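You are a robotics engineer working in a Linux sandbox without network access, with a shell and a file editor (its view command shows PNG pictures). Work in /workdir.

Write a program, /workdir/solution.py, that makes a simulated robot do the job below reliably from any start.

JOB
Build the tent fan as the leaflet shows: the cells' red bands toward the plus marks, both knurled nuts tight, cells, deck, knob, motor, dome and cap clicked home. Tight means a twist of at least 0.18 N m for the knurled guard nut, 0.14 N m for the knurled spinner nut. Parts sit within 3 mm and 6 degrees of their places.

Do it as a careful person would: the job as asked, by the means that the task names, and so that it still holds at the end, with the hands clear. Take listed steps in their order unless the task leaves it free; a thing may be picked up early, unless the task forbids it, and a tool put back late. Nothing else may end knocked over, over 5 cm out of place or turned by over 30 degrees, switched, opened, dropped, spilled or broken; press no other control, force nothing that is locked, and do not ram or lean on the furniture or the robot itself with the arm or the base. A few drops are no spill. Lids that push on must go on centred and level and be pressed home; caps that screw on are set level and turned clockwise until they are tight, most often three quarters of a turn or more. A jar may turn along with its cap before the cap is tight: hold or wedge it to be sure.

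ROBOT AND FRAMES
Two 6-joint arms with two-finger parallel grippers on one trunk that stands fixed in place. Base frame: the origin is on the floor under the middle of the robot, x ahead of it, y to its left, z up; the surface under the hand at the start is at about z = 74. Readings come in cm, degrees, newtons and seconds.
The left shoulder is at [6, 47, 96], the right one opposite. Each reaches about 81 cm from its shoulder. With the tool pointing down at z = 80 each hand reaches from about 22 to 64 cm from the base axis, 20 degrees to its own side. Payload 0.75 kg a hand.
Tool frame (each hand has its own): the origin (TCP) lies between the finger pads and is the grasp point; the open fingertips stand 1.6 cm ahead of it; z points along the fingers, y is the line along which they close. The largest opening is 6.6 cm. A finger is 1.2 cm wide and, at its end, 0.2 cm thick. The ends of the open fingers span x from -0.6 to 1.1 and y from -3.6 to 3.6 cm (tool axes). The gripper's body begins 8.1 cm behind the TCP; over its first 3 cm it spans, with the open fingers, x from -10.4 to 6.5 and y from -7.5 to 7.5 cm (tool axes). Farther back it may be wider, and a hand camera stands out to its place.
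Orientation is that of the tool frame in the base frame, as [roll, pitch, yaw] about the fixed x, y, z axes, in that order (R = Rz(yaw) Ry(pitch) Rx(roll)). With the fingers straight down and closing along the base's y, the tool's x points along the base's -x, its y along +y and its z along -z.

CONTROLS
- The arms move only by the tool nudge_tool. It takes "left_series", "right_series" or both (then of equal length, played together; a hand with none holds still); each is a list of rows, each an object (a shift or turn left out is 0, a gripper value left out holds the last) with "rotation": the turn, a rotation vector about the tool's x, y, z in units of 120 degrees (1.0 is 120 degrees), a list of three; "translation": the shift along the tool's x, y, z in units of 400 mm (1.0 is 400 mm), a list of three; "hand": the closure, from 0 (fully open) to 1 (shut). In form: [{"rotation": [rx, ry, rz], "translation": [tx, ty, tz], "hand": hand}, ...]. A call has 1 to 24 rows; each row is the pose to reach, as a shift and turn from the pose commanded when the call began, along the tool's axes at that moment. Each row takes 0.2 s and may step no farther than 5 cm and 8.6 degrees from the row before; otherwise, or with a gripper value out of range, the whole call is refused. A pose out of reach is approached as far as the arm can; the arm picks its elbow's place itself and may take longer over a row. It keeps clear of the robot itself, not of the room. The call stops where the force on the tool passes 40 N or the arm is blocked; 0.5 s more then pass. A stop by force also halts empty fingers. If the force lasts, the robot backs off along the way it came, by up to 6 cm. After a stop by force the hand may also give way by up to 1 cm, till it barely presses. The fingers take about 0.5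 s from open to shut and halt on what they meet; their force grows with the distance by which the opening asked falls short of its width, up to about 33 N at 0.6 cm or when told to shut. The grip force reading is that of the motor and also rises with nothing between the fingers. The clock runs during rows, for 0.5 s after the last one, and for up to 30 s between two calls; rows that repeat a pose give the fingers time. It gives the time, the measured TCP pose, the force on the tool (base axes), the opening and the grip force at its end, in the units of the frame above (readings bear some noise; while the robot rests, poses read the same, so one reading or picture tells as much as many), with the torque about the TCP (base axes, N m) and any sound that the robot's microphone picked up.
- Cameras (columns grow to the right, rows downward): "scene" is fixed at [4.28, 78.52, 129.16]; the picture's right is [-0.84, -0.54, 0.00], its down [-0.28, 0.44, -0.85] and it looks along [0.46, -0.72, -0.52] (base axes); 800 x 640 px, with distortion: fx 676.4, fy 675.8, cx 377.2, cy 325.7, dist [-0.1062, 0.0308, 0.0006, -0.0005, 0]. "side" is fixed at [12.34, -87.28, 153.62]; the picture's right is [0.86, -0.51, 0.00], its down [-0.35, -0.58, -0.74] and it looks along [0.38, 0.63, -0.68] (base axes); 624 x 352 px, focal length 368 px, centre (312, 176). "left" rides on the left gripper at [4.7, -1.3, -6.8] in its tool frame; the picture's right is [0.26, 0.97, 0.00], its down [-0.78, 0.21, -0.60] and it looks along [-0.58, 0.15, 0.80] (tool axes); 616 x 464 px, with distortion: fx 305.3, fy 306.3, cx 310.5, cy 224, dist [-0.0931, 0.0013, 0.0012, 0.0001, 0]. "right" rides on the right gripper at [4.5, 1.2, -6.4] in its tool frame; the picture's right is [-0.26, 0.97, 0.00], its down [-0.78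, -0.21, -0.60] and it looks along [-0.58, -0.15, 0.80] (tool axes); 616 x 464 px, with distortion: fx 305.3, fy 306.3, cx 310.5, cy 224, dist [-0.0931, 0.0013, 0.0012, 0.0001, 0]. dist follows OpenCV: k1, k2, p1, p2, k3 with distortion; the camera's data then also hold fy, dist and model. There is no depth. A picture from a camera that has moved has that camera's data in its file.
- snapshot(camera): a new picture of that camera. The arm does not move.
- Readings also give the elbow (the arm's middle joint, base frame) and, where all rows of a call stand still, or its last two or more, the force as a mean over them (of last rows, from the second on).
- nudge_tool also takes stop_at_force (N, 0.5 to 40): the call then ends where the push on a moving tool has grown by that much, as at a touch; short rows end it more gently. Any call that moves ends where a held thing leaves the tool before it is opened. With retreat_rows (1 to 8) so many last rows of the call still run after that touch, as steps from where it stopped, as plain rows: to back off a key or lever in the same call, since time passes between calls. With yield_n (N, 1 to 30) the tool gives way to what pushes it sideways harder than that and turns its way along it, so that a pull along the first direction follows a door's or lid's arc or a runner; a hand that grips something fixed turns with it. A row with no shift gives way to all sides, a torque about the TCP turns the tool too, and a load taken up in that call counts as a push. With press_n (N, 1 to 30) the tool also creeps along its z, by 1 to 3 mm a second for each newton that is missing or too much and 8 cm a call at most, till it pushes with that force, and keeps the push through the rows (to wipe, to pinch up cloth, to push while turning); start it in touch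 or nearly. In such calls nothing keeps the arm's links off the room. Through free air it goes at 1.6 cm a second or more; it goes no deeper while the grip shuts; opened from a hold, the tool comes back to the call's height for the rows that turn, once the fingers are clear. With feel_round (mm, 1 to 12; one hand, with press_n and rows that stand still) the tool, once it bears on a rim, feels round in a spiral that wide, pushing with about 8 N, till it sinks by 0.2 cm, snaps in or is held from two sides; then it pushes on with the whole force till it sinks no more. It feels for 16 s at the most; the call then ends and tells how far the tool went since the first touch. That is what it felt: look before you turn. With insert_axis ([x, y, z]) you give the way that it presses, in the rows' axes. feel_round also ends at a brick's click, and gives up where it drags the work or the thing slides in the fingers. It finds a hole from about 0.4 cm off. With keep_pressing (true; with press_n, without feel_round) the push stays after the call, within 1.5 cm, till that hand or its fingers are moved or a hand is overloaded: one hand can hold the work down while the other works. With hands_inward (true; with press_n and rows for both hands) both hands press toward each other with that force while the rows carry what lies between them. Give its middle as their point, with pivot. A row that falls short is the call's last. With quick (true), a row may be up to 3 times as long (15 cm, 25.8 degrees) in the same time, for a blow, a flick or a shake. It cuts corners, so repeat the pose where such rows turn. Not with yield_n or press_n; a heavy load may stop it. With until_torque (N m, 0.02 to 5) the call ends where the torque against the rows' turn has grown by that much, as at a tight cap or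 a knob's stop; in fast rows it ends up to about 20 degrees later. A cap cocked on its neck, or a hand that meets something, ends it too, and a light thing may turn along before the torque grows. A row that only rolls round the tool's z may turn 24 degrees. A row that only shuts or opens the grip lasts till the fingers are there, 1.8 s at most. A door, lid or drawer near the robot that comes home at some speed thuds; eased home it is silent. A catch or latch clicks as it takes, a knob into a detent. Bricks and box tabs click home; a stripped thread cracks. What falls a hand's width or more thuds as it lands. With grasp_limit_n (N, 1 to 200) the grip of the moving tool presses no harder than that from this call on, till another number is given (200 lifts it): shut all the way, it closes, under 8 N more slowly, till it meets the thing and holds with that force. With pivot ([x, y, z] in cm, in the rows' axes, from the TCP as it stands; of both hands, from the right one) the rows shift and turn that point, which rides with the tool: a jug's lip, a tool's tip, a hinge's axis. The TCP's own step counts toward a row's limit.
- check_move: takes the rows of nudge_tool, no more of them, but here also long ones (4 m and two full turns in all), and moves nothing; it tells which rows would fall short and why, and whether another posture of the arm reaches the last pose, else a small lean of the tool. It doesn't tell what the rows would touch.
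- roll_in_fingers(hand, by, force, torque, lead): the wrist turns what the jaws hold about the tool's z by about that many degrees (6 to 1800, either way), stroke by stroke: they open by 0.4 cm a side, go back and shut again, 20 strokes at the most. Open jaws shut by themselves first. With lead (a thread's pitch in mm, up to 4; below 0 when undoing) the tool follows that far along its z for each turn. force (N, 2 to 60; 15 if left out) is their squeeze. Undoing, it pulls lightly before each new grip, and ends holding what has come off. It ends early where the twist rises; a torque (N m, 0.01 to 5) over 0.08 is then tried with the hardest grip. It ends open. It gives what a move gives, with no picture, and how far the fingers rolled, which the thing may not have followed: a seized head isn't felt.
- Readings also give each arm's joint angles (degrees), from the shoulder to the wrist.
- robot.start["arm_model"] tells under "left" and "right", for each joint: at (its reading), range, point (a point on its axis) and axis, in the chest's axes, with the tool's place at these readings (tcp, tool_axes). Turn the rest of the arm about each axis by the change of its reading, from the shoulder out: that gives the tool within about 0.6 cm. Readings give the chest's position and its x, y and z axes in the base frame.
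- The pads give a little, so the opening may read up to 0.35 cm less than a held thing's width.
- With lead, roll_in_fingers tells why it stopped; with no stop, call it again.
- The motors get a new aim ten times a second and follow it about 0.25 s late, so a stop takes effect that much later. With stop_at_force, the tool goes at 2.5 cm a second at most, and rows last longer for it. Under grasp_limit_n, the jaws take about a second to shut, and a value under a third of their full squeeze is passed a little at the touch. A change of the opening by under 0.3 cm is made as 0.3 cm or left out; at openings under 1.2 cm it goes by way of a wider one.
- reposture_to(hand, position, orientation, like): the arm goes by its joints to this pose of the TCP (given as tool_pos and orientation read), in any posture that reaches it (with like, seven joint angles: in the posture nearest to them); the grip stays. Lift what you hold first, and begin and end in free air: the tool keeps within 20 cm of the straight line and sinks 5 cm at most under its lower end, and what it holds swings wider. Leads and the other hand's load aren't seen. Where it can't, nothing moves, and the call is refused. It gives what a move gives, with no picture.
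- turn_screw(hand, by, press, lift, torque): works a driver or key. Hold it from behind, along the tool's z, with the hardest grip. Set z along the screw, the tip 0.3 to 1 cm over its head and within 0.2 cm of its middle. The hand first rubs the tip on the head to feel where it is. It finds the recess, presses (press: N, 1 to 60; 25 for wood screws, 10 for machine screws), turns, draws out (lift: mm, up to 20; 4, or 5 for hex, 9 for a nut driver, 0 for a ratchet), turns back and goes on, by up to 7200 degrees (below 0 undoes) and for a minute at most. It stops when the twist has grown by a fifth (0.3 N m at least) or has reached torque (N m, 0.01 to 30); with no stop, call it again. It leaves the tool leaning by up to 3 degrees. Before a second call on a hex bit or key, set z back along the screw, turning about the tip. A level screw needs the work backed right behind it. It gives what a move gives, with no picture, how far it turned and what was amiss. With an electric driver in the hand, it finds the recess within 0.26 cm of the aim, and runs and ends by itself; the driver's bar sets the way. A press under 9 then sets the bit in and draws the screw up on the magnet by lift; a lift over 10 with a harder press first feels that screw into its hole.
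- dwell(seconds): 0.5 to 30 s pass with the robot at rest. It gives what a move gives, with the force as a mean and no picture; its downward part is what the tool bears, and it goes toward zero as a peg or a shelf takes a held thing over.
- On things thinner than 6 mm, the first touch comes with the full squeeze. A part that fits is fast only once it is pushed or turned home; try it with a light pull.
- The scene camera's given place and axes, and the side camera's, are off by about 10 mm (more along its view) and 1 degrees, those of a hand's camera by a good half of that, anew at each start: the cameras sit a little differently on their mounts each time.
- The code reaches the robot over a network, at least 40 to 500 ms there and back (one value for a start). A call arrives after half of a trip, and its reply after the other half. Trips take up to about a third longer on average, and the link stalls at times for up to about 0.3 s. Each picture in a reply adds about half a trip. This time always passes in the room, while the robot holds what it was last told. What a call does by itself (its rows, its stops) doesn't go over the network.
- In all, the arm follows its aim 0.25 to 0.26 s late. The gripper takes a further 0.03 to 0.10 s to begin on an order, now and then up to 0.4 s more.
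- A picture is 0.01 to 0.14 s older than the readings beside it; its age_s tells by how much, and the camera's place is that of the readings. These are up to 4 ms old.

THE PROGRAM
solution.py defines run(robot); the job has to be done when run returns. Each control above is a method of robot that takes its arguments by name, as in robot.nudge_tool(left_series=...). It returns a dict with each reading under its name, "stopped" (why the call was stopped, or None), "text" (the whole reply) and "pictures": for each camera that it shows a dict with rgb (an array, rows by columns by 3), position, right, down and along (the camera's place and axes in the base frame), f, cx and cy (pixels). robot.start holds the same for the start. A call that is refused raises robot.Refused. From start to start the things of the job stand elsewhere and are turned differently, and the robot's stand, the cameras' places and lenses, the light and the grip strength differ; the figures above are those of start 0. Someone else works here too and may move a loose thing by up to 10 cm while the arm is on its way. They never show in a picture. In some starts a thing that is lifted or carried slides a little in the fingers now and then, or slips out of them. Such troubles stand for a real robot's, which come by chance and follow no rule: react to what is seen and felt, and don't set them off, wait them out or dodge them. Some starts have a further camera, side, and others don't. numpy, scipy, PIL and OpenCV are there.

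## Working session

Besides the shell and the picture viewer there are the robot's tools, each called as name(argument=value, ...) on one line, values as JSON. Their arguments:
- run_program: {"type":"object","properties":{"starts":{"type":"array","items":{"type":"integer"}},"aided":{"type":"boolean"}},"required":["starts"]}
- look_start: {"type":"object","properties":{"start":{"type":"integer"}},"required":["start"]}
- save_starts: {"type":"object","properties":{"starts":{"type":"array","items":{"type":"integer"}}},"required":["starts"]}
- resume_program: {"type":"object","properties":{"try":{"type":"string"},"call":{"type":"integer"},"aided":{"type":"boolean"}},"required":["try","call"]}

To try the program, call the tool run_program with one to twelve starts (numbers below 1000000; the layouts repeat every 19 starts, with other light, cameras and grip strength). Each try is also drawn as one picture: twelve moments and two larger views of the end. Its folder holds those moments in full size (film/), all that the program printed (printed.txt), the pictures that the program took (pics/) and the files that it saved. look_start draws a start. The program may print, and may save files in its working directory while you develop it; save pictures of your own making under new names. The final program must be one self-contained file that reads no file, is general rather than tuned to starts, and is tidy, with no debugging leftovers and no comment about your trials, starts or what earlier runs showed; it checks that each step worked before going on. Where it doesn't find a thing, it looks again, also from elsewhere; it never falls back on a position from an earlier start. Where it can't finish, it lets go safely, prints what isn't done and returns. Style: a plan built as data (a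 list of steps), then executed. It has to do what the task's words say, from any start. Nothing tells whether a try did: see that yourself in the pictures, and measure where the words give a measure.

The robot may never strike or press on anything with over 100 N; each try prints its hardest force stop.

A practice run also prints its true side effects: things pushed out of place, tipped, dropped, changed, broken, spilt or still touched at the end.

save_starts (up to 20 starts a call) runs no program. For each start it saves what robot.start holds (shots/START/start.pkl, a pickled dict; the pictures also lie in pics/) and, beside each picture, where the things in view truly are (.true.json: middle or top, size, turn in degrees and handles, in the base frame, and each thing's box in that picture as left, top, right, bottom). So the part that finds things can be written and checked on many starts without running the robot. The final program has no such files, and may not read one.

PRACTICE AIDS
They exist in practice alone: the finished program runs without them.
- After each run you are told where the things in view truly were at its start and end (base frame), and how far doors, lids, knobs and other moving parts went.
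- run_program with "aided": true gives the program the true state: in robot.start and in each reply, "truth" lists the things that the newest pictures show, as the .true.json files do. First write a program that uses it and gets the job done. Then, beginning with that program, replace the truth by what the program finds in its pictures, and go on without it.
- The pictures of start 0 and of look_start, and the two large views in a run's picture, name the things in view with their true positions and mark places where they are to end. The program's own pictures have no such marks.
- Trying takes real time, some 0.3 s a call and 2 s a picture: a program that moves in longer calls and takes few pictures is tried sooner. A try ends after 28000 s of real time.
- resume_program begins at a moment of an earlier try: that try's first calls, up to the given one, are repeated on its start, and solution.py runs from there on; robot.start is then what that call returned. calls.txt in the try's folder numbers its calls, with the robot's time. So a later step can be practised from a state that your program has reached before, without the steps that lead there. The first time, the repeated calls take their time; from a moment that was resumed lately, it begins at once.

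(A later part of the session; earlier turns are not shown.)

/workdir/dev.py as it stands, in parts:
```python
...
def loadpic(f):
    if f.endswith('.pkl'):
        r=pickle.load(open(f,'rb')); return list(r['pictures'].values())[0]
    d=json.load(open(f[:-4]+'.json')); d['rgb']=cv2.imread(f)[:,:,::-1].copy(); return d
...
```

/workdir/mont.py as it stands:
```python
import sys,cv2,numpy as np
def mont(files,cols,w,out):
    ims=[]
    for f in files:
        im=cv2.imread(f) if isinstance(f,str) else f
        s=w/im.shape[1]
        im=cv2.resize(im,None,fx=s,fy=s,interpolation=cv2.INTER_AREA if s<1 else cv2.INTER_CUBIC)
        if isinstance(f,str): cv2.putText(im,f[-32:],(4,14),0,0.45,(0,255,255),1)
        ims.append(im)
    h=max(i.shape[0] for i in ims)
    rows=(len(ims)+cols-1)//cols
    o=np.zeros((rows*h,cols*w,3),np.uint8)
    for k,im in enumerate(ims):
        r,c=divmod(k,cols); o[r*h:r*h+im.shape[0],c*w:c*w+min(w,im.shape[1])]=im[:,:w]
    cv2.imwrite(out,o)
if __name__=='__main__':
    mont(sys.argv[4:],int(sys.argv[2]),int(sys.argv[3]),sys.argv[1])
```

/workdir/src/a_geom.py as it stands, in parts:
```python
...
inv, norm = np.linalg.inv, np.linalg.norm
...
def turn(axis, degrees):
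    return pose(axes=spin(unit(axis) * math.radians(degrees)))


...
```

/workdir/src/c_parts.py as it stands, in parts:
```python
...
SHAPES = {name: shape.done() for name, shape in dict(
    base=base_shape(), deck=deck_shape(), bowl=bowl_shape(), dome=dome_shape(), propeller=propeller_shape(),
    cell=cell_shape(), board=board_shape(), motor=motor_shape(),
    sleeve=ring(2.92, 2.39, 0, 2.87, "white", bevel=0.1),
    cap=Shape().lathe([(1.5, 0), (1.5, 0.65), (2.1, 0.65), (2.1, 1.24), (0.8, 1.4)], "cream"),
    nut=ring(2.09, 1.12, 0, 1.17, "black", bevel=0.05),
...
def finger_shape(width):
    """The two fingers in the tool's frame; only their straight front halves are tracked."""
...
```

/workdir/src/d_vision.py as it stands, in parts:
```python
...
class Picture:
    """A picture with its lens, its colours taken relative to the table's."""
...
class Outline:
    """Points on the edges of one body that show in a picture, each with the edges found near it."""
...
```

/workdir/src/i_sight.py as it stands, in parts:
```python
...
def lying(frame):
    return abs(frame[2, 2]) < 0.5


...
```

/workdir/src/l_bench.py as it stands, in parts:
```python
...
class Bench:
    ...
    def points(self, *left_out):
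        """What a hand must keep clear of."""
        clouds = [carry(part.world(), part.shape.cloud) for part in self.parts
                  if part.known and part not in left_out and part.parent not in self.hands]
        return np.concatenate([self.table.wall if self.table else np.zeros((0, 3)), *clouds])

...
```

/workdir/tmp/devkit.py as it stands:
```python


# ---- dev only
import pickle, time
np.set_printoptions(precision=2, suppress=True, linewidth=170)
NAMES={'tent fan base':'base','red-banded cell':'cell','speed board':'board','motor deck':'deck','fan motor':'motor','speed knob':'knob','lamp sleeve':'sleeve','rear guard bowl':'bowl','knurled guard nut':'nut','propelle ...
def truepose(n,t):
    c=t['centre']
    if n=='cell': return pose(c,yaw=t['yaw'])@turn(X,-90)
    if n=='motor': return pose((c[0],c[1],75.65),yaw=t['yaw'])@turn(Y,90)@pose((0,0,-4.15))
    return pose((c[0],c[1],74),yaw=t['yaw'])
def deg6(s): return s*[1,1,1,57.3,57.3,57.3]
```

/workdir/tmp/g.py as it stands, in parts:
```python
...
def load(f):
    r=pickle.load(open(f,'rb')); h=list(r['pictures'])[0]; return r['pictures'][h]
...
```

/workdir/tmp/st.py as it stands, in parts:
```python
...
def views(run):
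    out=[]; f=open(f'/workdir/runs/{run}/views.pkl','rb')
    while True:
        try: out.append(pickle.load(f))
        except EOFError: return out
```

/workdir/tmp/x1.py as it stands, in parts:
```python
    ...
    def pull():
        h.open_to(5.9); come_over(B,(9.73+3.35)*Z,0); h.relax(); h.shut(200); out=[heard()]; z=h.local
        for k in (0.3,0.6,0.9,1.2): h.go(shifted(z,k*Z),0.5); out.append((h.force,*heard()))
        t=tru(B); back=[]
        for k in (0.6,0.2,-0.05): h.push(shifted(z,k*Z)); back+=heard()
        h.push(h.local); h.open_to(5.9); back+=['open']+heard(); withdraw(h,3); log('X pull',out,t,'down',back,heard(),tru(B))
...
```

```bash
cd /workdir && cat src/n_fit.py src/o_plan.py; cat build.py; cat tmp/devrun.py; cat tmp/st.py
```

```text
# ---------------------------------------------------------------- fitting the parts

# frame: the part's place in the base. Heights above it: hover, where it clears all that is built; entry, where
# it meets its guide; firm, below which it may be pressed. force: the least with which it is pressed, unless it
# clicks. room: how far the fingers can open there. lean: the fingers' slope along x, to keep them off a wall.
# twist: for a nut, how tight it has to be (N m).
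Seat = namedtuple("Seat", "kind frame hover entry firm force room lean twist", defaults=(1.1, 0.0, 0.0))
# The parts that click home, each with the fingers' opening and the height over its origin at which to press on it.
CLICKING = dict(cell=(0, 0.9), deck=(3.5, 1.8), knob=(0, 1.4), motor=(2.55, 3.0), dome=(3.7, 4.2), cap=(0, 1.4))
THREAD = 0.62
ASIDE = ((0, 0, 0), (0, 0, 0), (1, 0, 1), (-1, 0, -1), (0, 1, -1), (0, -1, 1))
RAMP = (4, 8, 12, 16, 20, 24, 28, 31)
HARDEST = 34
FEW_EDGES = 45


def bear_down(hand, forces, enough=lambda force: False):
    """Presses where the hand is, harder and harder."""
    place = hand.local
    for force in forces:
        hand.push(shifted(place, (hand.local[2, 3] - place[2, 3] - 0.1) * Z), force)
        if enough(force) or hand.force > HARDEST:
            break


def see_work(bench):
    """A view by the builder, which has to show the base or what is built on it, unless the load hides them."""
    hand = bench.builder
    view = in_hand(bench, hand) if hand.load else bench.look(hand)
    if not view.has(bench.base) and not (hand.load and view.edges_of(bench.base)[0] < FEW_EDGES):
        raise Trouble("the base is not where it was")
    return view


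def peek(bench, view):
    """Takes a view of the work from aside, past the load that hides it."""
    hand, points, marker = bench.builder, bench.points(), view.marker(bench.base)
    shifts = [carry(turn(Z, yaw), (way, 0, rise)) for way, rise in ((7, 0), (11, 0), (14, 3)) for yaw in range(0, 360, 30)]
    tool, _ = cheapest([(shifted(hand.local, shift), 12 * norm(shift) - min(view.edges_after(marker, shift), 250))
                        for shift in shifts],
                       lambda tool: posture_cost(hand, tool) if laden_room(hand, tool, points) > 1 else math.inf)
    if tool is None:
        raise Trouble("the base cannot be seen")
    bench.travel(hand, hand.joints_for(tool))
    see_work(bench)


def come_over(bench, place, roll, point=TIPS):
    """Brings this point of the tool straight down to a place in the base's frame, with the wrist so rolled."""
    hand = bench.builder

    def tool(above):
        target = carry(bench.base.world(), place + above * Z)
        yaw = yaw_of(target - shoulder(hand.side)) - roll
        return pose(target, DOWN, yaw) @ pose(-point)
    if gap(hand.local, tool(3))[1] > 30 or norm((hand.local - tool(3))[:2, 3]) > 1.5:
        bench.travel(hand, hand.joints_for(tool(5)))
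    hand.go(tool(3))
    see_work(bench)
    hand.go(tool(1))
    see_work(bench)
    for above in (0.65, 0.3, 0.0):
        hand.creep(tool(above), point)


def press_on(bench, part, enough):
    """Presses on top of a fitted part with the fingertips."""
    hand, (opening, height) = bench.builder, CLICKING[part.kind]
    hand.open_to(opening)
    come_over(bench, part.seat.frame[:3, 3] + (height + 0.9) * Z, np.clip(SIDE[hand.side] * hand.q[5], -120, 120))
    bench.sounds.clear()
    for _ in range(4):
        hand.push(shifted(hand.local, -0.3 * Z))
    bear_down(hand, RAMP[1:], enough)
    hand.push(hand.local)
    withdraw(hand, 3)


def is_home(bench, part):
    return part.kind not in CLICKING or "snap" in bench.sounds


class Fitting:
    """The part that the builder holds, on its way into a seat."""

    def __init__(self, bench, seat):
        self.bench, self.hand, self.part, self.seat = bench, bench.builder, bench.builder.load, seat
        self.frame, self.aside = seating(bench, self.part, seat, inv(self.part.local))[0], np.eye(4)
        if self.frame is None:
            raise Trouble(f"the {seat.kind} is held in a way that does not suit its seat")

    def tool(self, height):
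        return self.bench.base.world() @ shifted(self.aside @ self.frame, height * Z) @ inv(self.part.local)

    def offset(self):
        """Where the part is from its seat."""
        return (inv(self.bench.base.world()) @ self.part.world() - self.aside @ self.frame)[:3, 3]

    def hover(self):
        for _ in range(3):
            self.bench.travel(self.hand, self.hand.joints_for(self.tool(self.seat.hover)))
            view = see_work(self.bench)
            if view.edges_of(self.bench.base)[0] < 2 * FEW_EDGES:
                peek(self.bench, view)
                self.bench.travel(self.hand, self.hand.joints_for(self.tool(self.seat.hover)))
            if norm(self.offset()[:2]) < 0.8:
                return
        raise Trouble(f"the {self.seat.kind} does not get over its seat")

    def line_up(self):
        """Comes down by sight to just over the entry; tells whether the part is well centred there."""
        entry = self.seat.entry
        for height in (entry + 2.0, entry + 1.3):
            self.hand.go(self.tool(height))
            see_work(self.bench)
        for height in (entry + 0.85, entry + 0.4):
            self.hand.creep(self.tool(height), self.part.local[:3, 3])
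        return norm(self.offset()[:2]) < 0.12

    def sink(self):
        """Lowers the part until it bears on something; tells whether it went in."""
        height = self.seat.entry + 0.35
        while height > -0.2 and self.offset()[2] < height + 0.3:
            height -= 0.25 if self.seat.entry - height < 0.5 or height < 0.5 else 0.45
            if self.hand.push(self.tool(height)):
                return False
        bear_down(self.hand, RAMP[:2], lambda force: self.offset()[2] < self.seat.firm)
        return self.offset()[2] < self.seat.firm

    def press(self):
        """Presses the part down, until it clicks if it is of that kind."""
        bear_down(self.hand, RAMP, lambda force: force >= self.seat.force and is_home(self.bench, self.part))

    def let_go(self):
        belief, hand, part = self.bench.belief, self.hand, self.part
        hand.push(hand.local)
        hand.open_to(max(GRIPS[part.kind].width + self.seat.room, 1.6))
        hand.load, part.seat = None, self.seat
        belief.attach(part, self.bench.base)
        belief.loosen(part, SLID)
        belief.loosen(self.bench.base, NUDGED)
        withdraw(hand, 4)


def insert(bench, seat):
    hand = bench.builder
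    part = min(bench.loose(seat.kind), key=lambda part: (not part.known, norm(part.middle() - bench.site)))
    fetch(bench, part, seat)
    fitting = Fitting(bench, seat)
    for x, y, yaw in ASIDE:
        fitting.aside = pose(0.12 * np.array((x, y, 0)), yaw=2.5 * yaw * (seat.kind == "motor"))
        fitting.hover()
        bench.sounds.clear()
        if fitting.line_up() and fitting.sink():
            fitting.press()
            fitting.let_go()
            return part
        hand.push(hand.local)
        hand.go(shifted(hand.local, (seat.hover - fitting.offset()[2]) * Z))
    raise Trouble(f"the {seat.kind} does not go in")


def home_of(bench, part):
    """Where in the base a part should be, turned as it is."""
    return inv(bench.base.world()) @ part.twin_of(bench.base.world() @ part.seat.frame)


def settle(bench, part):
    """From now on the part is known to be home."""
    turned = 3.0 if part.kind == "dome" else 1.0
    bench.belief.reset(part, home_of(bench, part), bench.base, spread_of(0.02, (0.2, 0.2, turned)))


def fit_part(bench, seat):
    """Puts a part into this seat, unless one is there, and sees that it has stayed."""
    part = next((part for part in bench.parts if part.seat is seat), None) or insert(bench, seat)
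    if not is_home(bench, part):
        press_on(bench, part, lambda force: is_home(bench, part))
    view, home = see_work(bench), shifted(home_of(bench, part), bool(seat.twist) * THREAD * Z)
    fit, off, tilt = view.fits.get(part), norm((part.local - home)[:3, 3]), angle(part.local[:3, 2], home[:3, 2])
    if view.shows(part) and (off > 0.4 or tilt > 6) or fit and fit.count > 25 and fit.share < 0.3:
        bench.belief.attach(part, None)
        part.seat = None
        raise Trouble(f"the {part.kind} does not sit in its place")
    if not is_home(bench, part):
        raise Trouble(f"the {part.kind} does not click")
    if part.kind in CLICKING:
        settle(bench, part)


# ---------------------------------------------------------------- tightening and the last press

STROKE = 300
MARGIN_OF_TWIST = 1.8


def run_down(bench, seat):
    """Spins a nut down its thread with a light grip until it resists."""
    hand, point, centred = bench.builder, TIPS * Z, False
    width = GRIPS[seat.kind].width
    for _ in range(12):
        if not centred:
            come_over(bench, seat.frame[:3, 3] + 0.33 * Z, -STROKE / 2, point)
        hand.shut(12)
        if hand.width < width - 0.6:
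            raise Trouble(f"the fingers missed the {seat.kind}")
        hand.relax()
        stopped = hand.roll(STROKE, 15, until_torque=0.12)
        hand.open_to(width + seat.room)
        if stopped:
            return
        hand.roll(-STROKE, 23)
        see_work(bench)
        centred = norm(carry(inv(bench.base.world()) @ hand.local, point)[:2]) < 0.2
    raise Trouble(f"the {seat.kind} does not run down")


def wring(bench, seat):
    """Turns a nut on in small steps under a push and the hardest grip; tells whether it got tight."""
    hand, twists = bench.builder, []
    come_over(bench, seat.frame[:3, 3] + 0.25 * Z, -20)
    hand.relax()
    for _ in range(3):
        hand.roll(2, 2, TIPS)
        twists.append(hand.twist)
    hand.shut(200)
    bear_down(hand, (8, 16, 22, 10) if "pop" in bench.sounds else (5, 10))
    bench.sounds.clear()
    for _ in range(8):
        hand.roll(4, 2, TIPS)
        tight = hand.twist - np.mean(twists) >= MARGIN_OF_TWIST * seat.twist
        if tight:
            break
    hand.push(hand.local)
    hand.open_to(GRIPS[seat.kind].width + seat.room)
    return tight


def tighten(bench, seat):
    hand = bench.builder
    hand.open_to(GRIPS[seat.kind].width + seat.room)
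    for _ in range(3):
        run_down(bench, seat)
        settle(bench, bench.parts[KINDS.index(seat.kind)])
        if wring(bench, seat):
            return withdraw(hand, 4)
    raise Trouble(f"the {seat.kind} does not get tight")


def press_home(bench):
    """Presses on top of the fan, so that any catch below that has let go takes again."""
    press_on(bench, bench.parts[-1], lambda force: force >= 24)
    if "pop" in bench.sounds:
        raise Trouble("a catch does not stay shut")


# ---------------------------------------------------------------- the plan

Step = namedtuple("Step", "name action arguments", defaults=((),))
ATTEMPTS = 5


def fitting_of(name, *seat, **more):
    return Step(f"fit {name}", fit_part, (Seat(*seat, **more),))


def screwing_of(name, *seat, **more):
    return fitting_of(name, *seat, **more), Step(f"tighten {name}", tighten, (Seat(*seat, **more),))


PLAN = [
    Step("find the parts", survey),
    Step("choose where to build", choose_site),
    Step("bring the base there", place_base),
    *(fitting_of(f"cell {bay + 1}", "cell", pose((CELL_BAYS[bay], 1.88, 1.5)) @ turn(X, -90), 4.5, 1.2, 0.95, 0,
                 room=0.5, lean=lean) for bay, lean in ((0, -0.2), (3, 0.2), (1, 0), (2, 0))),
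    fitting_of("the speed board", "board", pose((1.2, -4.3, 1.15)), 4.0, 0.6, 0.25, 4, room=0.5),
    fitting_of("the deck", "deck", pose(2.6 * Z), 4.8, 1.5, 0.32, 0),
    fitting_of("the knob", "knob", pose((4.2, -4.3, 3.5)), 4.0, 0.85, 0.5, 0),
    fitting_of("the motor", "motor", pose(3.4 * Z), 4.0, 1.0, 0.5, 0),
    fitting_of("the sleeve", "sleeve", pose(3.4 * Z), 10.0, 1.0, 0.25, 4),
    fitting_of("the guard bowl", "bowl", pose(6.4 * Z), 7.0, 1.6, 0.25, 4),
    *screwing_of("the guard nut", "nut", pose(6.66 * Z), 6.8, 1.45, THREAD + 0.25, 4, twist=0.18),
    fitting_of("the propeller", "propeller", pose(8.35 * Z), 6.4, 3.35, 0.25, 4),
    *screwing_of("the spinner nut", "spinner", pose(10.75 * Z), 4.0, 0.95, THREAD + 0.25, 4, twist=0.14),
    fitting_of("the dome", "dome", pose(9.73 * Z), 4.5, 0.5, 0.35, 20),
    fitting_of("the cap", "cap", pose(13.33 * Z), 3.7, 0.65, 0.4, 16),
    Step("press everything home", press_home),
]


def recover(bench):
    """Frees the hands after a trouble, and sets down what they still hold."""
    for hand in bench.hands:
        hand.relax()
        if hand.load and not holds(bench, hand):
            hand.load.rest_on_table(bench.belief, hand.load.world(), ANYWHERE)
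            hand.load = None
        if hand.closure == 1 and not hand.load:
            hand.open_to(max(hand.width + 0.6, 1.6))
        if hand.local[2, 3] < TABLE + 19:
            hand.follow([raised(hand, hand.local, height) for height in (1.5, 3.0, 4.5)], 2.0)
        if hand.load:
            set_down(bench, hand)
    if bench.base.placed:
        locate(bench, bench.base)


def attempt(bench, name, action):
    """Tells whether an action ran to its end."""
    try:
        action()
    except (Trouble, ValueError) as trouble:
        print(f"{name}: {trouble}")
        return False
    return True


def carry_out(bench, step):
    for _ in range(ATTEMPTS):
        if attempt(bench, step.name, lambda: step.action(bench, *step.arguments)):
            return True
        if not any(attempt(bench, "recover", lambda: recover(bench)) for _ in range(3)):
            break
    return False


def execute(bench, plan):
    undone = list(plan)
    while undone and carry_out(bench, undone[0]):
        undone.pop(0)
    for hand in bench.hands:
        attempt(bench, "clear the hands", lambda: bench.park(hand))
    print("Not done: " + "; ".join(step.name for step in undone) if undone else "The fan is built.")


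def run(robot):
    execute(Bench(robot), PLAN)
# usage: build.py dev [state.bin] [stop index] | build.py final
import sys,base64
sys.path[:0]=['/workdir','/workdir/tmp']
from dev import *
s=source()
if sys.argv[1]!='final':
    s+=open('tmp/devkit.py').read()+open('tmp/devkit2.py').read().split('def checkpoint')[0]+'STATE=None; N0=0; STOP=None\n'
    for a in sys.argv[2:]:
        if a.endswith('.bin'): s+=f"STATE={base64.b64encode(open(a,'rb').read())!r}; N0={int(os.path.basename(a).split('_')[1])}\n"
        else: s+=f'STOP={int(a)}\n'
    s+=open('tmp/devrun.py').read()
    if sys.argv[1]!='dev': s+=open(sys.argv[1]).read()
open('solution.py','w').write(s)
# static checks: undefined globals, unknown attributes, unused names
import dis,builtins,types,ast,re
g={}; code=compile(s,'solution.py','exec'); exec(code,g)
def walk(c):
    yield c
    for k in c.co_consts:
        if isinstance(k,types.CodeType): yield from walk(k)
for c in walk(code):
    for i in dis.get_instructions(c):
        if i.opname=='LOAD_GLOBAL' and i.argval not in g and not hasattr(builtins,i.argval): print('UNDEFINED',i.argval,'in',c.co_name)
src=source(); tree=ast.parse(src)
stored={n.attr for n in ast.walk(tree) if isinstance(n,ast.Attribute) and isinstance(n.ctx,ast.Store)}|{n.name for n in ast.walk(tree) if isinstance(n,ast.FunctionDef)}
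fields={f for v in g.values() if isinstance(v,type) for f in dir(v)}
for n in ast.walk(tree):
    if isinstance(n,ast.Attribute) and isinstance(n.ctx,ast.Load) and n.attr not in stored|fields and not any(hasattr(m,n.attr) for m in (g['np'],g['np'].ndarray,g['np'].linalg,g['cv2'],g['math'],list,dict,str,set,slice,g['np'].ufunc,g['np'].random,g['np'].random.Generator)) and n.attr not in('Refused','start'): print('ATTRIBUTE?',n.attr,n.lineno)
names=[n.name for n in ast.walk(tree) if isinstance(n,(ast.FunctionDef,ast.ClassDef))]+[t.id for n in tree.body if isinstance(n,ast.Assign) for t in ast.walk(n) if isinstance(t,ast.Name) and isinstance(t.ctx,ast.Store)]
for n in names:
    if len(re.findall(rf'\b{n}\b',src))<2 and not n.startswith('__'): print('UNUSED',n)
for k,l in enumerate(src.split('\n')):
    if len(l)>124: print('LONG',k+1,len(l))


# ---- dev wrapper: logging, overlays, checkpoints
import traceback, builtins
ROBOT=None; TROUBLES=[]; T0=time.time()
def log(*a):
    with open('log.txt','a') as f: builtins.print(f'{ROBOT.n:4d}',*a,file=f)
_read=Hand.read
def read(h,reply):
    _read(h,reply)
    if ROBOT and hasattr(h,'aim'):
        with open('detail.txt','a') as f: builtins.print(ROBOT.n,'%.1f'%reply['t'],h.side[0],'tips',carry(h.local,TIPS),'q',h.q,'F',reply[h.side+'_ft_force'],'T',reply[h.side+'_ft_torque'],'w',h.width,file=f)
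Hand.read=read
np.set_printoptions(linewidth=300)
def small_overlay(v,n):
    pic=v.picture; im=cv2.resize((255*(pic.rgb[:,:,::-1]/255)**0.7).astype(np.uint8),None,fx=2,fy=2,interpolation=cv2.INTER_CUBIC); back=inv(v.hand.camera.world())
    for b in [v.hand.fingers]+[p for p in v.parts if p.known]:
        fr=back@b.world(); s=b.shape; sh=s.facing(fr); a,c,one,other=s.edges.T; e=(sh[one]!=sh[other])|(sh[one]&s.sharp); P=carry(fr,s.points)
        if P[:,2].min()<1 or angle(P.mean(0),Z)>65: continue
        px=((pic.project(P)+0.5)*32-8).astype(int); f=v.fits.get(b); col=(255,200,0) if f is None else (0,255,0) if f.share>GOOD_FIT else (0,0,255)
        for i,j in zip(a[e],c[e]):
            m=1+int(norm(px[i]-px[j])/16/14)
            for q in pic.project(P[i]+np.arange(m)[:,None]/m*(P[j]-P[i])): cv2.circle(im,tuple(((q+0.5)*32-8).astype(int)),14,col,-1,cv2.LINE_AA,4)
    cv2.putText(im,str(n),(5,25),0,0.9,(0,255,255),2); cv2.imwrite(f'ov_{n:04d}.jpg',im,[cv2.IMWRITE_JPEG_QUALITY,80])
def truth_errors(v):
    out=[]
    for t in (ROBOT.last.get('truth') or []):
        k=NAMES.get(t['name']); c=[p for p in v.parts if p.kind==k and p.known and p in v.fits]
        if not c: continue
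        d=min((p.middle()-t['centre'] for p in c),key=norm)
        if norm(d)>1.3 and (k!='cell' or norm(d)<3): out.append(f'{k}!{norm(d):.1f}')
    return ' '.join(out)
_look=Bench.look
def look(s,hand,kinds=()):
    v=_look(s,hand,kinds); small_overlay(v,ROBOT.n); back=inv(hand.camera.world())
    with open('views.pkl','ab') as f: pickle.dump(dict(n=ROBOT.n,side=hand.side,told=v.picture.told,tone=v.picture.table_tone,cam=hand.camera.world(),width=hand.width,tool=back@hand.local,parts=[(p.kind,back@p.world(),v.fits[p].share if p in v.fits else None,'held' if p is hand.load else 'seat' if p.seat else '') for p in v.parts if p.known]),f)
    log('   see',hand.side[0],' '.join(f"{getattr(b,'kind','fin')[:4]}{'*' if b is hand.load else ''}:{f.share:.2f}/{f.count}" for b,f in v.fits.items() if b is hand.load or b is hand.fingers or b.seat or b.kind in('base',*kinds) or f.count>10 and f.share<0.6),truth_errors(v)); return v
Bench.look=look
def traced(name,tell,owner=None):
    f=getattr(owner,name) if owner else globals()[name]
    def g(*a,**k):
        r=f(*a,**k); log(' ',name,tell(r,*a,**k)); return r
    setattr(owner,name,g) if owner else globals().__setitem__(name,g)
def before(name,tell):
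    f=globals()[name]
    def g(*a,**k): log(name,tell(*a,**k)); return f(*a,**k)
    globals()[name]=g
before('pick',lambda b,h,p,t:f'{p.kind} {h.side} at {p.middle()} tilt {angle(t[:3,2],-Z):.0f} q {h.joints_for(t).round()}')
before('put',lambda b,h,f:f'{h.load.kind} at {f[:3,3]} w {h.width}')
before('locate',lambda b,p:p.kind)
before('recover',lambda b:'')
before('peek',lambda b,v:'')
before('press_on',lambda b,p,e:p.kind)
traced('choose_site',lambda r,b:f'{b.builder.side} {b.site}')
traced('survey',lambda r,b:'; '.join(f'{p.kind} {p.middle()[:2].round(1)}' for p in b.parts))
def state(r,s,*a): return f'{r} off {s.offset()} tilt {angle((inv(s.bench.base.world())@s.part.world())[:3,2],s.frame[:3,2]):.1f} F {s.hand.force} w {s.hand.width} {s.bench.sounds}'
for n_ in ('hover','line_up','sink','press'): traced(n_,state,Fitting)
traced('push',lambda r,h,t,f=0:f'{f} z {h.local[2,3]:.2f} lag {h.local[2,3]-t[2,3]:.2f} F {h.force} {r or ""}',Hand)
traced('roll',lambda r,h,d,*a,**k:f'{d} q6 {h.q[5]:.0f} T {h.twist} F {h.force} w {h.width} {r or ""}',Hand)
traced('shut',lambda r,h,f:f'{f} w {h.width}',Hand)
traced('come_over',lambda r,b,z,roll,pt=TIPS:f'{carry(inv(b.base.world())@b.builder.local,pt)-z} q6 {b.builder.q[5]:.0f}')
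_settle=settle
def settle(b,p): log('  settle',p.kind,(p.local-home_of(b,p))[:3,3],'tilt %.1f'%angle(p.local[:3,2],home_of(b,p)[:3,2])); _settle(b,p)
_attempt=attempt
def attempt(bench,name,action):
    def act():
        try: action()
        except Trouble as t:
            log('TROUBLE',name,t); TROUBLES.append(name)
            if len(TROUBLES)>9: print('too many troubles'); raise SystemExit
            raise
        except Exception: log('BUG',traceback.format_exc()); print('BUG',traceback.format_exc()[-300:]); raise SystemExit
    return _attempt(bench,name,act)
_carry_out=carry_out
def carry_out(bench,step):
    i=next(k for k,s in enumerate(PLAN) if s is step); open(f'state_{ROBOT.n:04d}_{i}.bin','wb').write(dumps((bench,i))); log('=====',i,step.name,'%.0f s'%(time.time()-T0))
    return _carry_out(bench,step)
def run(robot):
    global ROBOT
    ROBOT=robot=Counted(robot,N0); bench,i=loads(base64.b64decode(STATE),robot) if STATE else (Bench(robot),0)
    try: execute(bench,PLAN[i:STOP])
    except SystemExit: pass
    log('real %.0f s'%(time.time()-T0))
# load a checkpoint offline
from dev import *
use(globals()); exec(open('/workdir/tmp/devkit.py').read()); exec(open('/workdir/tmp/devkit2.py').read().split('def checkpoint')[0])
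import glob
def state(run,step):
    f=glob.glob(f'/workdir/runs/{run}/state_*_{step}.bin')[0]; return loads(open(f,'rb').read(),None)[0]
def views(run):
    out=[]; f=open(f'/workdir/runs/{run}/views.pkl','rb')
    while True:
        try: out.append(pickle.load(f))
        except EOFError: return out
```

```bash
cd /workdir && cat tmp/ov.py; cat tmp/shares.py; ls runs | tail -20; ls runs/044_start6 | head -30; ls runs/044_start6/pics | head; grep -n "moto" runs/044_start6/log.txt | head -40
```

```text
# usage: ov.py run:start n1 n2 ... [run:start n ...] [-c x0 y0 x1 y1] [-w width] [-n cols]
import sys,glob,cv2,numpy as np
a=sys.argv[1:]; box=None; W=600; C=3
if '-c' in a: i=a.index('-c'); box=list(map(int,a[i+1:i+5])); a=a[:i]+a[i+5:]
if '-w' in a: i=a.index('-w'); W=int(a[i+1]); a=a[:i]+a[i+2:]
if '-n' in a: i=a.index('-n'); C=int(a[i+1]); a=a[:i]+a[i+2:]
ims=[]
for n in a:
    if ':' in n: r,s=n.split(':'); d=f'/workdir/runs/{int(r):03d}_start{s}'; continue
    im=cv2.imread(f'{d}/ov_{int(n):04d}.jpg')
    if box: im=im[box[1]:box[3],box[0]:box[2]].copy(); cv2.putText(im,n,(5,25),0,0.9,(0,255,255),2)
    ims.append(cv2.resize(im,(W,W*im.shape[0]//im.shape[1]),interpolation=cv2.INTER_AREA))
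C=min(C,len(ims)); ims+=[0*ims[0]]*(-len(ims)%C)
cv2.imwrite('/workdir/tmp/m.png',np.vstack([np.hstack(ims[i:i+C]) for i in range(0,len(ims),C)]))
import sys,re,collections,numpy as np
for r in sys.argv[1:]:
    D=collections.defaultdict(list)
    for l in open(f'/workdir/runs/{r}/log.txt'):
        if ' see ' in l:
            side=l.split(' see ')[1][0]
            for k,s,c in re.findall(r'(\w+\*?):([\d.]+)/(\d+)',l):
                if int(c)>30: D[side+'.'+k].append(float(s))
    print(r,' '.join(f'{k}:{np.percentile(v,5):.2f}/{np.median(v):.2f}/{np.percentile(v,90):.2f}' for k,v in sorted(D.items()) if len(v)>6))
038_start14
038_start3
038_start6
038_start9
039_start14
040_start0
040_start12
040_start14
040_start3
040_start6
040_start9
041_start0
041_start12
041_start14
041_start3
041_start6
041_start9
042_start14
043_start6
044_start6
calls.txt
detail.txt
film
film.png
log.txt
ov_0464.jpg
ov_0468.jpg
ov_0470.jpg
ov_0472.jpg
ov_0477.jpg
ov_0481.jpg
ov_0492.jpg
ov_0495.jpg
ov_0497.jpg
ov_0499.jpg
ov_0504.jpg
ov_0507.jpg
ov_0509.jpg
ov_0511.jpg
ov_0513.jpg
ov_0523.jpg
ov_0525.jpg
ov_0527.jpg
ov_0529.jpg
ov_0538.jpg
ov_0540.jpg
ov_0542.jpg
ov_0544.jpg
ov_0554.jpg
ov_0556.jpg
510_right.json
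510_right.png
514_left.json
514_left.png
518_left.json
518_left.png
520_left.json
520_left.png
522_left.json
522_left.png
1: 460 locate motor
2: 464    see l fin:0.92/282 moto:0.77/89 
3: 464 pick motor left at [37.17 24.95 75.64] tilt 43 q [ 27.  27. 140. 149.  32.  28.]
8: 477    see l fin:0.89/286 moto*:0.69/336 
9: 477 put motor at [ 34.   -10.    74.02] w 3.15
10: 481    see l fin:0.70/346 moto*:0.70/337 
13: 487 locate motor
14: 492    see r fin:0.92/262 deck:0.00/0 moto:0.92/73 cell:0.00/0 cell:0.00/0 knob:0.00/0 
15: 492 pick motor right at [33.98 -9.92 78.15] tilt 0 q [ 53.  39.  90.  -1.  53. -12.]
20: 504    see r fin:0.89/204 moto*:0.72/338 
21: 507    see r fin:0.81/201 moto*:0.64/326 deck:0.90/269 base:0.00/0 boar:0.00/0 cell:0.00/0 cell:0.00/0 cell:0.00/0 cell:0.00/0 knob:0.87/42 
23: 509    see r fin:0.82/202 moto*:0.60/327 deck:0.90/262 base:0.00/0 boar:0.00/0 cell:0.00/0 cell:0.00/0 cell:0.00/0 cell:0.00/0 knob:0.83/45 
25: 511    see r fin:0.80/204 moto*:0.61/338 deck:0.90/273 base:0.00/0 boar:0.00/0 cell:0.00/0 cell:0.00/0 cell:0.00/0 cell:0.00/0 knob:0.87/50 
26: 513    see r fin:0.81/202 moto*:0.63/320 deck:0.88/295 base:0.00/0 boar:0.00/0 cell:0.00/0 cell:0.00/0 cell:0.00/0 cell:0.00/0 knob:0.86/42 
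30: 523    see r fin:0.82/205 moto*:0.70/319 deck:0.89/269 base:0.00/0 boar:0.00/0 cell:0.00/0 cell:0.00/0 cell:0.00/0 cell:0.00/0 knob:0.87/29 
32: 525    see r fin:0.81/202 moto*:0.64/329 deck:0.90/260 base:0.00/0 boar:0.00/0 cell:0.00/0 cell:0.00/0 cell:0.00/0 cell:0.00/0 knob:0.89/41 
34: 527    see r fin:0.81/202 moto*:0.63/334 deck:0.91/274 base:0.00/0 boar:0.00/0 cell:0.00/0 cell:0.00/0 cell:0.00/0 cell:0.00/0 knob:0.89/44 
35: 529    see r fin:0.81/204 moto*:0.63/324 deck:0.89/286 base:0.00/0 boar:0.00/0 cell:0.00/0 cell:0.00/0 cell:0.00/0 cell:0.00/0 knob:0.87/39 
39: 538    see r fin:0.82/205 moto*:0.64/315 deck:0.89/230 base:0.00/0 boar:0.00/0 cell:0.00/0 cell:0.00/0 cell:0.00/0 cell:0.00/0 knob:0.86/32 
41: 540    see r fin:0.80/200 moto*:0.64/334 deck:0.90/261 base:0.00/0 boar:0.00/0 cell:0.00/0 cell:0.00/0 cell:0.00/0 cell:0.00/0 knob:0.88/41 
43: 542    see r fin:0.81/204 moto*:0.63/328 deck:0.91/273 base:0.00/0 boar:0.00/0 cell:0.00/0 cell:0.00/0 cell:0.00/0 cell:0.00/0 knob:0.87/40 
44: 544    see r fin:0.81/201 moto*:0.64/325 deck:0.90/293 base:0.00/0 boar:0.00/0 cell:0.00/0 cell:0.00/0 cell:0.00/0 cell:0.00/0 knob:0.86/39 
48: 554    see r fin:0.82/203 moto*:0.65/325 deck:0.91/238 base:0.00/0 boar:0.00/0 cell:0.00/0 cell:0.00/0 cell:0.00/0 cell:0.00/0 knob:0.89/28 
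50: 556    see r fin:0.81/204 moto*:0.63/335 deck:0.91/264 base:0.00/0 boar:0.00/0 cell:0.00/0 cell:0.00/0 cell:0.00/0 cell:0.00/0 knob:0.85/41 
52: 558    see r fin:0.82/202 moto*:0.66/329 deck:0.90/275 base:0.00/0 boar:0.00/0 cell:0.00/0 cell:0.00/0 cell:0.00/0 cell:0.00/0 knob:0.84/42 
53: 560    see r fin:0.82/202 moto*:0.61/320 deck:0.87/292 base:0.00/0 boar:0.00/0 cell:0.00/0 cell:0.00/0 cell:0.00/0 cell:0.00/0 knob:0.87/38 
57: 570    see r fin:0.79/200 moto*:0.60/322 deck:0.89/270 base:0.00/0 boar:0.00/0 cell:0.00/0 cell:0.00/0 cell:0.00/0 cell:0.00/0 knob:0.88/46 
59: 572    see r fin:0.83/204 moto*:0.59/337 deck:0.91/260 base:0.00/0 boar:0.00/0 cell:0.00/0 cell:0.00/0 cell:0.00/0 cell:0.00/0 knob:0.87/49 
61: 574    see r fin:0.80/203 moto*:0.60/332 deck:0.91/267 base:0.00/0 boar:0.00/0 cell:0.00/0 cell:0.00/0 cell:0.00/0 cell:0.00/0 knob:0.88/52 
62: 576    see r fin:0.83/200 moto*:0.60/325 deck:0.89/274 base:0.00/0 boar:0.00/0 cell:0.00/0 cell:0.00/0 cell:0.00/0 cell:0.00/0 knob:0.87/47 
66: 586    see r fin:0.84/199 moto*:0.67/320 deck:0.89/214 base:0.00/0 boar:0.00/0 cell:0.00/0 cell:0.00/0 cell:0.00/0 cell:0.00/0 knob:0.90/14 
68: 588    see r fin:0.83/202 moto*:0.60/341 deck:0.91/262 base:0.00/0 boar:0.00/0 cell:0.00/0 cell:0.00/0 cell:0.00/0 cell:0.00/0 knob:0.86/44 
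70: 590    see r fin:0.84/201 moto*:0.59/341 deck:0.91/277 base:0.00/0 boar:0.00/0 cell:0.00/0 cell:0.00/0 cell:0.00/0 cell:0.00/0 knob:0.86/53 
71: 592    see r fin:0.83/198 moto*:0.61/331 deck:0.90/281 base:0.00/0 boar:0.00/0 cell:0.00/0 cell:0.00/0 cell:0.00/0 cell:0.00/0 knob:0.87/48 
75: 602    see r fin:0.82/201 moto*:0.62/308 deck:0.90/270 base:0.00/0 boar:0.00/0 cell:0.00/0 cell:0.00/0 cell:0.00/0 cell:0.00/0 knob:0.87/48 
77: 604    see r fin:0.83/201 moto*:0.62/341 deck:0.90/266 base:0.00/0 boar:0.00/0 cell:0.00/0 cell:0.00/0 cell:0.00/0 cell:0.00/0 knob:0.86/45 
79: 606    see r fin:0.81/200 moto*:0.62/335 deck:0.91/276 base:0.00/0 boar:0.00/0 cell:0.00/0 cell:0.00/0 cell:0.00/0 cell:0.00/0 knob:0.88/54 
80: 608    see r fin:0.82/201 moto*:0.62/338 deck:0.89/284 base:0.00/0 boar:0.00/0 cell:0.00/0 cell:0.00/0 cell:0.00/0 cell:0.00/0 knob:0.87/48 
84: 618    see r fin:0.81/198 moto*:0.61/331 deck:0.89/259 base:0.00/0 boar:0.00/0 cell:0.00/0 cell:0.00/0 cell:0.00/0 cell:0.00/0 knob:0.88/40 
86: 620    see r fin:0.83/201 moto*:0.65/339 deck:0.91/265 base:0.00/0 boar:0.00/0 cell:0.00/0 cell:0.00/0 cell:0.00/0 cell:0.00/0 knob:0.84/44 
```

```bash
cd /workdir && cat dev.py tmp/dev.py 2>/dev/null; cat tmp/devkit.py tmp/devkit2.py; cat tmp/ed.py; cat tmp/x2.py
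```

```text
import sys, os, pickle, glob, json, time
import numpy as np, cv2
sys.path.insert(0,'/workdir')
from mont import mont
np.set_printoptions(precision=2, suppress=True, linewidth=170)
def source(letters='abcdefghijklmno'):
    return ''.join(open(f).read() for f in sorted(glob.glob('/workdir/src/?_*.py')) if os.path.basename(f)[0] in letters)
def use(g,letters='abcdefghijklmno'):
    for f in sorted(glob.glob('/workdir/src/?_*.py')):
        if os.path.basename(f)[0] in letters: exec(compile(open(f).read(),f,'exec'),g)
def loadpic(f):
    if f.endswith('.pkl'):
        r=pickle.load(open(f,'rb')); return list(r['pictures'].values())[0]
    d=json.load(open(f[:-4]+'.json')); d['rgb']=cv2.imread(f)[:,:,::-1].copy(); return d
def draw(pic,outs,scale=2,box=None,gamma=0.75):
    im=cv2.resize((255*(pic.rgb[:,:,::-1]/255)**gamma).astype(np.uint8),None,fx=scale,fy=scale,interpolation=cv2.INTER_CUBIC)
    allp=[]
    for o,fr in outs:
        if not o.count: continue
        px=pic.project(o.points@fr[:3,:3].T+fr[:3,3]); r,w,_=o.pull(fr,0.8); allp.append(px)
        for p,ww in zip(px,w):
            c=(0,255,0) if ww>0.5 else (0,0,255)
            cv2.circle(im,tuple(((p+0.5)*scale*16-8).astype(int)),14,c,-1,cv2.LINE_AA,4)
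    if box and allp:
        P=np.concatenate(allp); c=(P.min(0)+P.max(0))/2*scale; h=int(((P.max(0)-P.min(0)).max()/2+box)*scale)
        im=cv2.getRectSubPix(im,(2*h,2*h),tuple(np.round(c)))
    return im


# ---- dev only
import pickle, time
np.set_printoptions(precision=2, suppress=True, linewidth=170)
NAMES={'tent fan base':'base','red-banded cell':'cell','speed board':'board','motor deck':'deck','fan motor':'motor','speed knob':'knob','lamp sleeve':'sleeve','rear guard bowl':'bowl','knurled guard nut':'nut','propeller':'propeller','knurled spinner nut':'spinner','domed guard':'dome','hub cap':'cap'}
def truepose(n,t):
    c=t['centre']
    if n=='cell': return pose(c,yaw=t['yaw'])@turn(X,-90)
    if n=='motor': return pose((c[0],c[1],75.65),yaw=t['yaw'])@turn(Y,90)@pose((0,0,-4.15))
    return pose((c[0],c[1],74),yaw=t['yaw'])
def deg6(s): return s*[1,1,1,57.3,57.3,57.3]
import io, base64, zlib
class Counted:
    def __init__(s,robot,n=0): s.robot=robot; s.start=robot.start; s.Refused=robot.Refused; s.n=n; s.truth=None
    def __getattr__(s,name):
        f=getattr(s.robot,name)
        def g(**k):
            s.n+=1; r=f(**k)
            if r.get('truth'): s.truth=r['truth']
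            s.last=r
            for l in r['text'].split('\n'):
                if l.startswith(('heard','stopped')): log('     ##',name,l[:130])
            return r
        return g
class _P(pickle.Pickler):
    def persistent_id(s,o):
        if isinstance(o,Counted): return 'robot'
        if isinstance(o,type) and globals().get(o.__name__) is o: return 'class '+o.__name__
        if isinstance(o,Shape):
            for k,v in SHAPES.items():
                if v is o: return 'shape '+k
def dumps(o):
    f=io.BytesIO(); _P(f,4).dump(o); return zlib.compress(f.getvalue())
def loads(b,robot):
    class U(pickle.Unpickler):
        def persistent_load(s,p):
            k=p.split(); return robot if k[0]=='robot' else globals()[k[1]] if k[0]=='class' else SHAPES[k[1]]
    return U(io.BytesIO(zlib.decompress(b))).load()
def checkpoint(robot,o,tag):
    open(f'state_{robot.n:04d}_{tag}.bin','wb').write(dumps(o)); print('== checkpoint',robot.n,tag)
def overlay(v,n):
    pic=v.picture; im=cv2.resize((255*(pic.rgb[:,:,::-1]/255)**0.7).astype(np.uint8),None,fx=2,fy=2,interpolation=cv2.INTER_CUBIC); cam=v.hand.camera.world()
    for b,f in v.fits.items():
        fr=inv(cam)@b.world(); o=Outline(pic,[(b.shape,fr),*v.others(b)],0,cam[2,:3],3,spacing=4)
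        if not o.count: continue
        for p,w in zip(o.pixels,o.pull(fr,1.0)[1]):
            cv2.circle(im,tuple(((p+0.5)*32-8).astype(int)),16,(0,255,0) if w>0.5 else (0,0,255),-1,cv2.LINE_AA,4)
    cv2.putText(im,str(n),(5,25),0,0.9,(0,255,255),2); cv2.imwrite(f'ov_{n:04d}.jpg',im,[cv2.IMWRITE_JPEG_QUALITY,88])
_overlay=overlay
def overlay(v,n):
    _overlay(v,n); back=inv(v.hand.camera.world()); pic=dict(v.picture.__dict__); pic['rgb']=cv2.imencode('.png',pic['rgb'].astype(np.uint8))[1]
    pickle.dump(dict(pic=pic,cam=v.hand.camera.world(),width=v.hand.width,tool=back@v.hand.local,parts=[(p.kind,back@p.world(),v.fits[p].share if p in v.fits else None) for p in v.parts if p.known]),open(f'view_{n:04d}.pkl','wb'))
def sub(p,*pairs):
    p='/workdir/'+p; s=open(p).read()
    for a,b in zip(pairs[::2],pairs[1::2]):
        assert a in s,(p,a); s=s.replace(a,b)
    open(p,'w').write(s)
def run(robot):
    global ROBOT
    ROBOT=robot=Counted(robot,N0); B,i=loads(base64.b64decode(STATE),robot); h=B.builder; seat=PLAN[10].arguments[0]
    if not h.load:
        fetch(B,B.loose('motor')[0],seat); Fitting(B,seat).hover(); open(f'state_{ROBOT.n:04d}_10.bin','wb').write(dumps((B,i)))
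    f=Fitting(B,seat)
    def off():
        rel=inv(B.base.world())@f.part.world(); d=B.base.world()[:3,:3]@(rel-f.frame)[:3,3]; r=unit((B.site-shoulder(h.side))*(1,1,0))
        return '(%.2f %.2f %.2f y%.1f)'%(d@r,d@np.cross(Z,r),d[2],math.degrees(spin_vector(inv(f.frame)@rel)[2]))
    for k,(x,y) in enumerate(((0,0),(0,0),(0,0),(0.2,0),(0,0.2),(-0.2,0),(0,-0.2),(0.2,0.2),(-0.2,-0.2),(0,0))):
        f.aside=pose((x,y,0)); f.hover(); f.line_up(); out=[off()]; height=f.offset()[2]
        while f.offset()[2]>0.55 and f.offset()[2]<height+0.25:
            height-=0.22; h.lower(0.22)
        out+=[off(),h.force]
        if f.offset()[2]>0.55:
            t=ROBOT.last['t']; r=h.call('nudge_tool',**{h.side+'_series':[dict(hand=1.0)]*2},press_n=6,feel_round=4); h.read(r); h.aim,h.lag=h.q-DROOP,DROOP.copy()
            out+=['feel %.0fs'%(r['t']-t),off(),h.force,[l[:200] for l in r['text'].split('\n') if not l.startswith(('left_','right_','t:','chest'))]]
        log('X',x,y,*out,B.sounds)
        h.push(h.local); h.go(shifted(h.local,2.5*Z),1.0); see_work(B); log('X   after',B.base.middle(),B.sounds); B.sounds.clear()
```

```bash
cd /workdir && cat > tmp/vw.py <<'E'
# offline access to recorded views
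from st import *
def pictures(run):
    out={}
    for f in sorted(glob.glob(f'/workdir/runs/{run}/pics/*.json')):
        if 'true' in f: continue
        d=json.load(open(f)); out[tuple(np.round(d['position'],2))]=f[:-5]+'.png'
    return out
def picture_of(v,index):
    f=index.get(tuple(np.round(v['told'][:3,3],2)))
    return Picture(loadpic(f),v['tone']) if f else None
E
cat > tmp/yaw.py <<'E'
from vw import *
import sys
for run in sys.argv[1:]:
    idx=pictures(run); k=0
    for v in views(run):
        m=[p for p in v['parts'] if p[0]=='motor' and p[2] is not None]
        if not m or m[0][3]=='seat': continue
        fr=m[0][1]; w=v['cam']@fr
        if norm(fr[:3,3])>19 or lying(w): continue
        pic=picture_of(v,idx)
        if pic is None: print('nopic',v['n']); continue
        k+=1
        if k>9: break
        others=[(finger_shape(v['width']),v['tool'])]+[(SHAPES[p[0]],p[1]) for p in v['parts'] if p[0]!='motor']
        sc=[];cn=[]; t=time.time()
        for yaw in range(-45,45,3):
            f=fr@turn(Z,yaw); o=Outline(pic,[(SHAPES['motor'],f),*others],0,v['cam'][2,:3],3,spacing=2.0)
            on=(o.points[:,2]<1.001)&(np.abs(o.points[:,:2]).max(1)<1.3)
            sc.append(o.pull(f,1.0)[1][on].sum()); cn.append(on.sum())
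        sc=np.array(sc);cn=np.array(cn); s=sc/(cn+10); b=s.argmax()
        print(run,v['n'],m[0][3],'z %.1f d %.1f'%(w[2,3],norm(fr[:3,3])),'best',-45+3*b,'n',cn[b],''.join(str(min(9,int(10*x))) for x in s),'%.1fs'%(time.time()-t))
E
./py tmp/yaw.py 044_start6 041_start6 041_start3 041_start12 041_start14 041_start9
```

```text
044_start6 481 held z 75.8 d 10.0 best -3 n 109 111122222333467764332222211111 0.4s
044_start6 495  z 74.0 d 17.0 best -24 n 19 233223453322322222222222222222 0.3s
044_start6 497  z 74.0 d 13.8 best -24 n 30 333333564333222222322222221233 0.3s
044_start6 499  z 74.0 d 12.4 best -24 n 38 333334664332222222222222223333 0.4s
044_start6 504 held z 76.3 d 11.5 best -21 n 52 122333434433222111111112211111 0.4s
044_start6 507 held z 81.0 d 11.6 best 42 n 49 444444444333333333343333334444 0.5s
044_start6 509 held z 81.5 d 11.6 best 12 n 35 333333444333333233343333332333 0.4s
044_start6 511 held z 80.4 d 11.6 best -24 n 42 343343454333223333333433333344 0.5s
044_start6 513 held z 79.7 d 11.6 best -24 n 44 343444554332333334444444444433 0.5s
041_start6 481 held z 75.6 d 10.0 best 0 n 111 111112222333467764332222211111 0.3s
041_start6 495  z 74.0 d 17.1 best -21 n 21 333223345432222212222222211222 0.2s
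041_start6 497  z 74.0 d 13.8 best -24 n 29 333332355433222222232222222222 0.3s
041_start6 499  z 74.0 d 12.3 best -24 n 38 333333455433222222222222122223 0.4s
041_start6 504 held z 76.3 d 11.5 best -18 n 47 122233334432222111111111111111 0.4s
041_start6 507 held z 80.8 d 11.5 best 33 n 50 444443444444433334443333445433 0.5s
041_start6 509 held z 80.4 d 11.6 best -39 n 49 445444445443322333333333333334 0.5s
041_start6 511 held z 79.7 d 11.6 best -24 n 43 444444554433233444444344443444 0.5s
041_start6 517 held z 81.3 d 11.6 best -39 n 46 345443444333233344433223333444 0.5s
041_start3 40 held z 76.2 d 10.5 best 0 n 24 000000000001123541110000000000 0.4s
041_start3 115  z 74.0 d 17.9 best 0 n 70 333333333344456665433333233333 0.3s
041_start3 117  z 74.0 d 15.1 best 0 n 55 222332322334456655443333332232 0.2s
041_start3 151  z 74.0 d 16.6 best 0 n 60 323333233333345665433333333333 0.3s
041_start3 153  z 74.0 d 13.7 best 0 n 93 332222233344445665433333333332 0.3s
041_start3 155  z 74.0 d 12.7 best 0 n 72 233222233344445655433333322333 0.3s
041_start3 160  z 74.0 d 13.5 best 0 n 84 322222223344445654433333323233 0.3s
041_start3 277  z 74.0 d 19.0 best 0 n 39 333333444445566665555433333443 0.2s
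041_start3 409  z 74.0 d 15.7 best -12 n 25 111112222455423333322221111011 0.3s
041_start12 438 held z 76.9 d 11.8 best 0 n 39 000000001112234543221100000000 0.4s
041_start12 450  z 74.0 d 16.6 best 0 n 31 111111122322235553322222221111 0.3s
041_start12 452  z 74.0 d 13.3 best 0 n 49 222222222233345653332222222222 0.3s
041_start12 454  z 74.0 d 12.0 best 0 n 55 222222222322235654322222222122 0.3s
041_start12 459 held z 76.3 d 11.1 best 0 n 66 111111111222335664322222211211 0.3s
041_start12 461 held z 81.1 d 11.1 best 0 n 62 223333333223334543333333222222 0.5s
041_start12 463 held z 80.4 d 11.1 best 0 n 64 222233223332234544433333222222 0.5s
041_start12 465 held z 79.8 d 11.1 best 0 n 66 222232223233234443333322222222 0.5s
041_start14 93 held z 76.3 d 9.5 best 0 n 109 222223333335566764443333333333 0.3s
041_start14 466  z 74.0 d 16.1 best 0 n 26 111122112222335544333332211111 0.3s
041_start14 468  z 74.0 d 12.9 best 0 n 45 211222222323335653333322222222 0.4s
041_start14 470  z 74.0 d 11.5 best 0 n 50 222222221233335663333332222222 0.4s
041_start14 475 held z 76.4 d 10.6 best 0 n 51 010111112322345653222211111010 0.4s
041_start14 477 held z 81.1 d 10.6 best 0 n 49 444333333333445554333444444344 0.5s
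041_start14 479 held z 80.4 d 10.6 best 0 n 42 444333333334445555444444443344 0.5s
041_start14 481 held z 79.8 d 10.6 best 0 n 47 333333333344344544444444444434 0.5s
```

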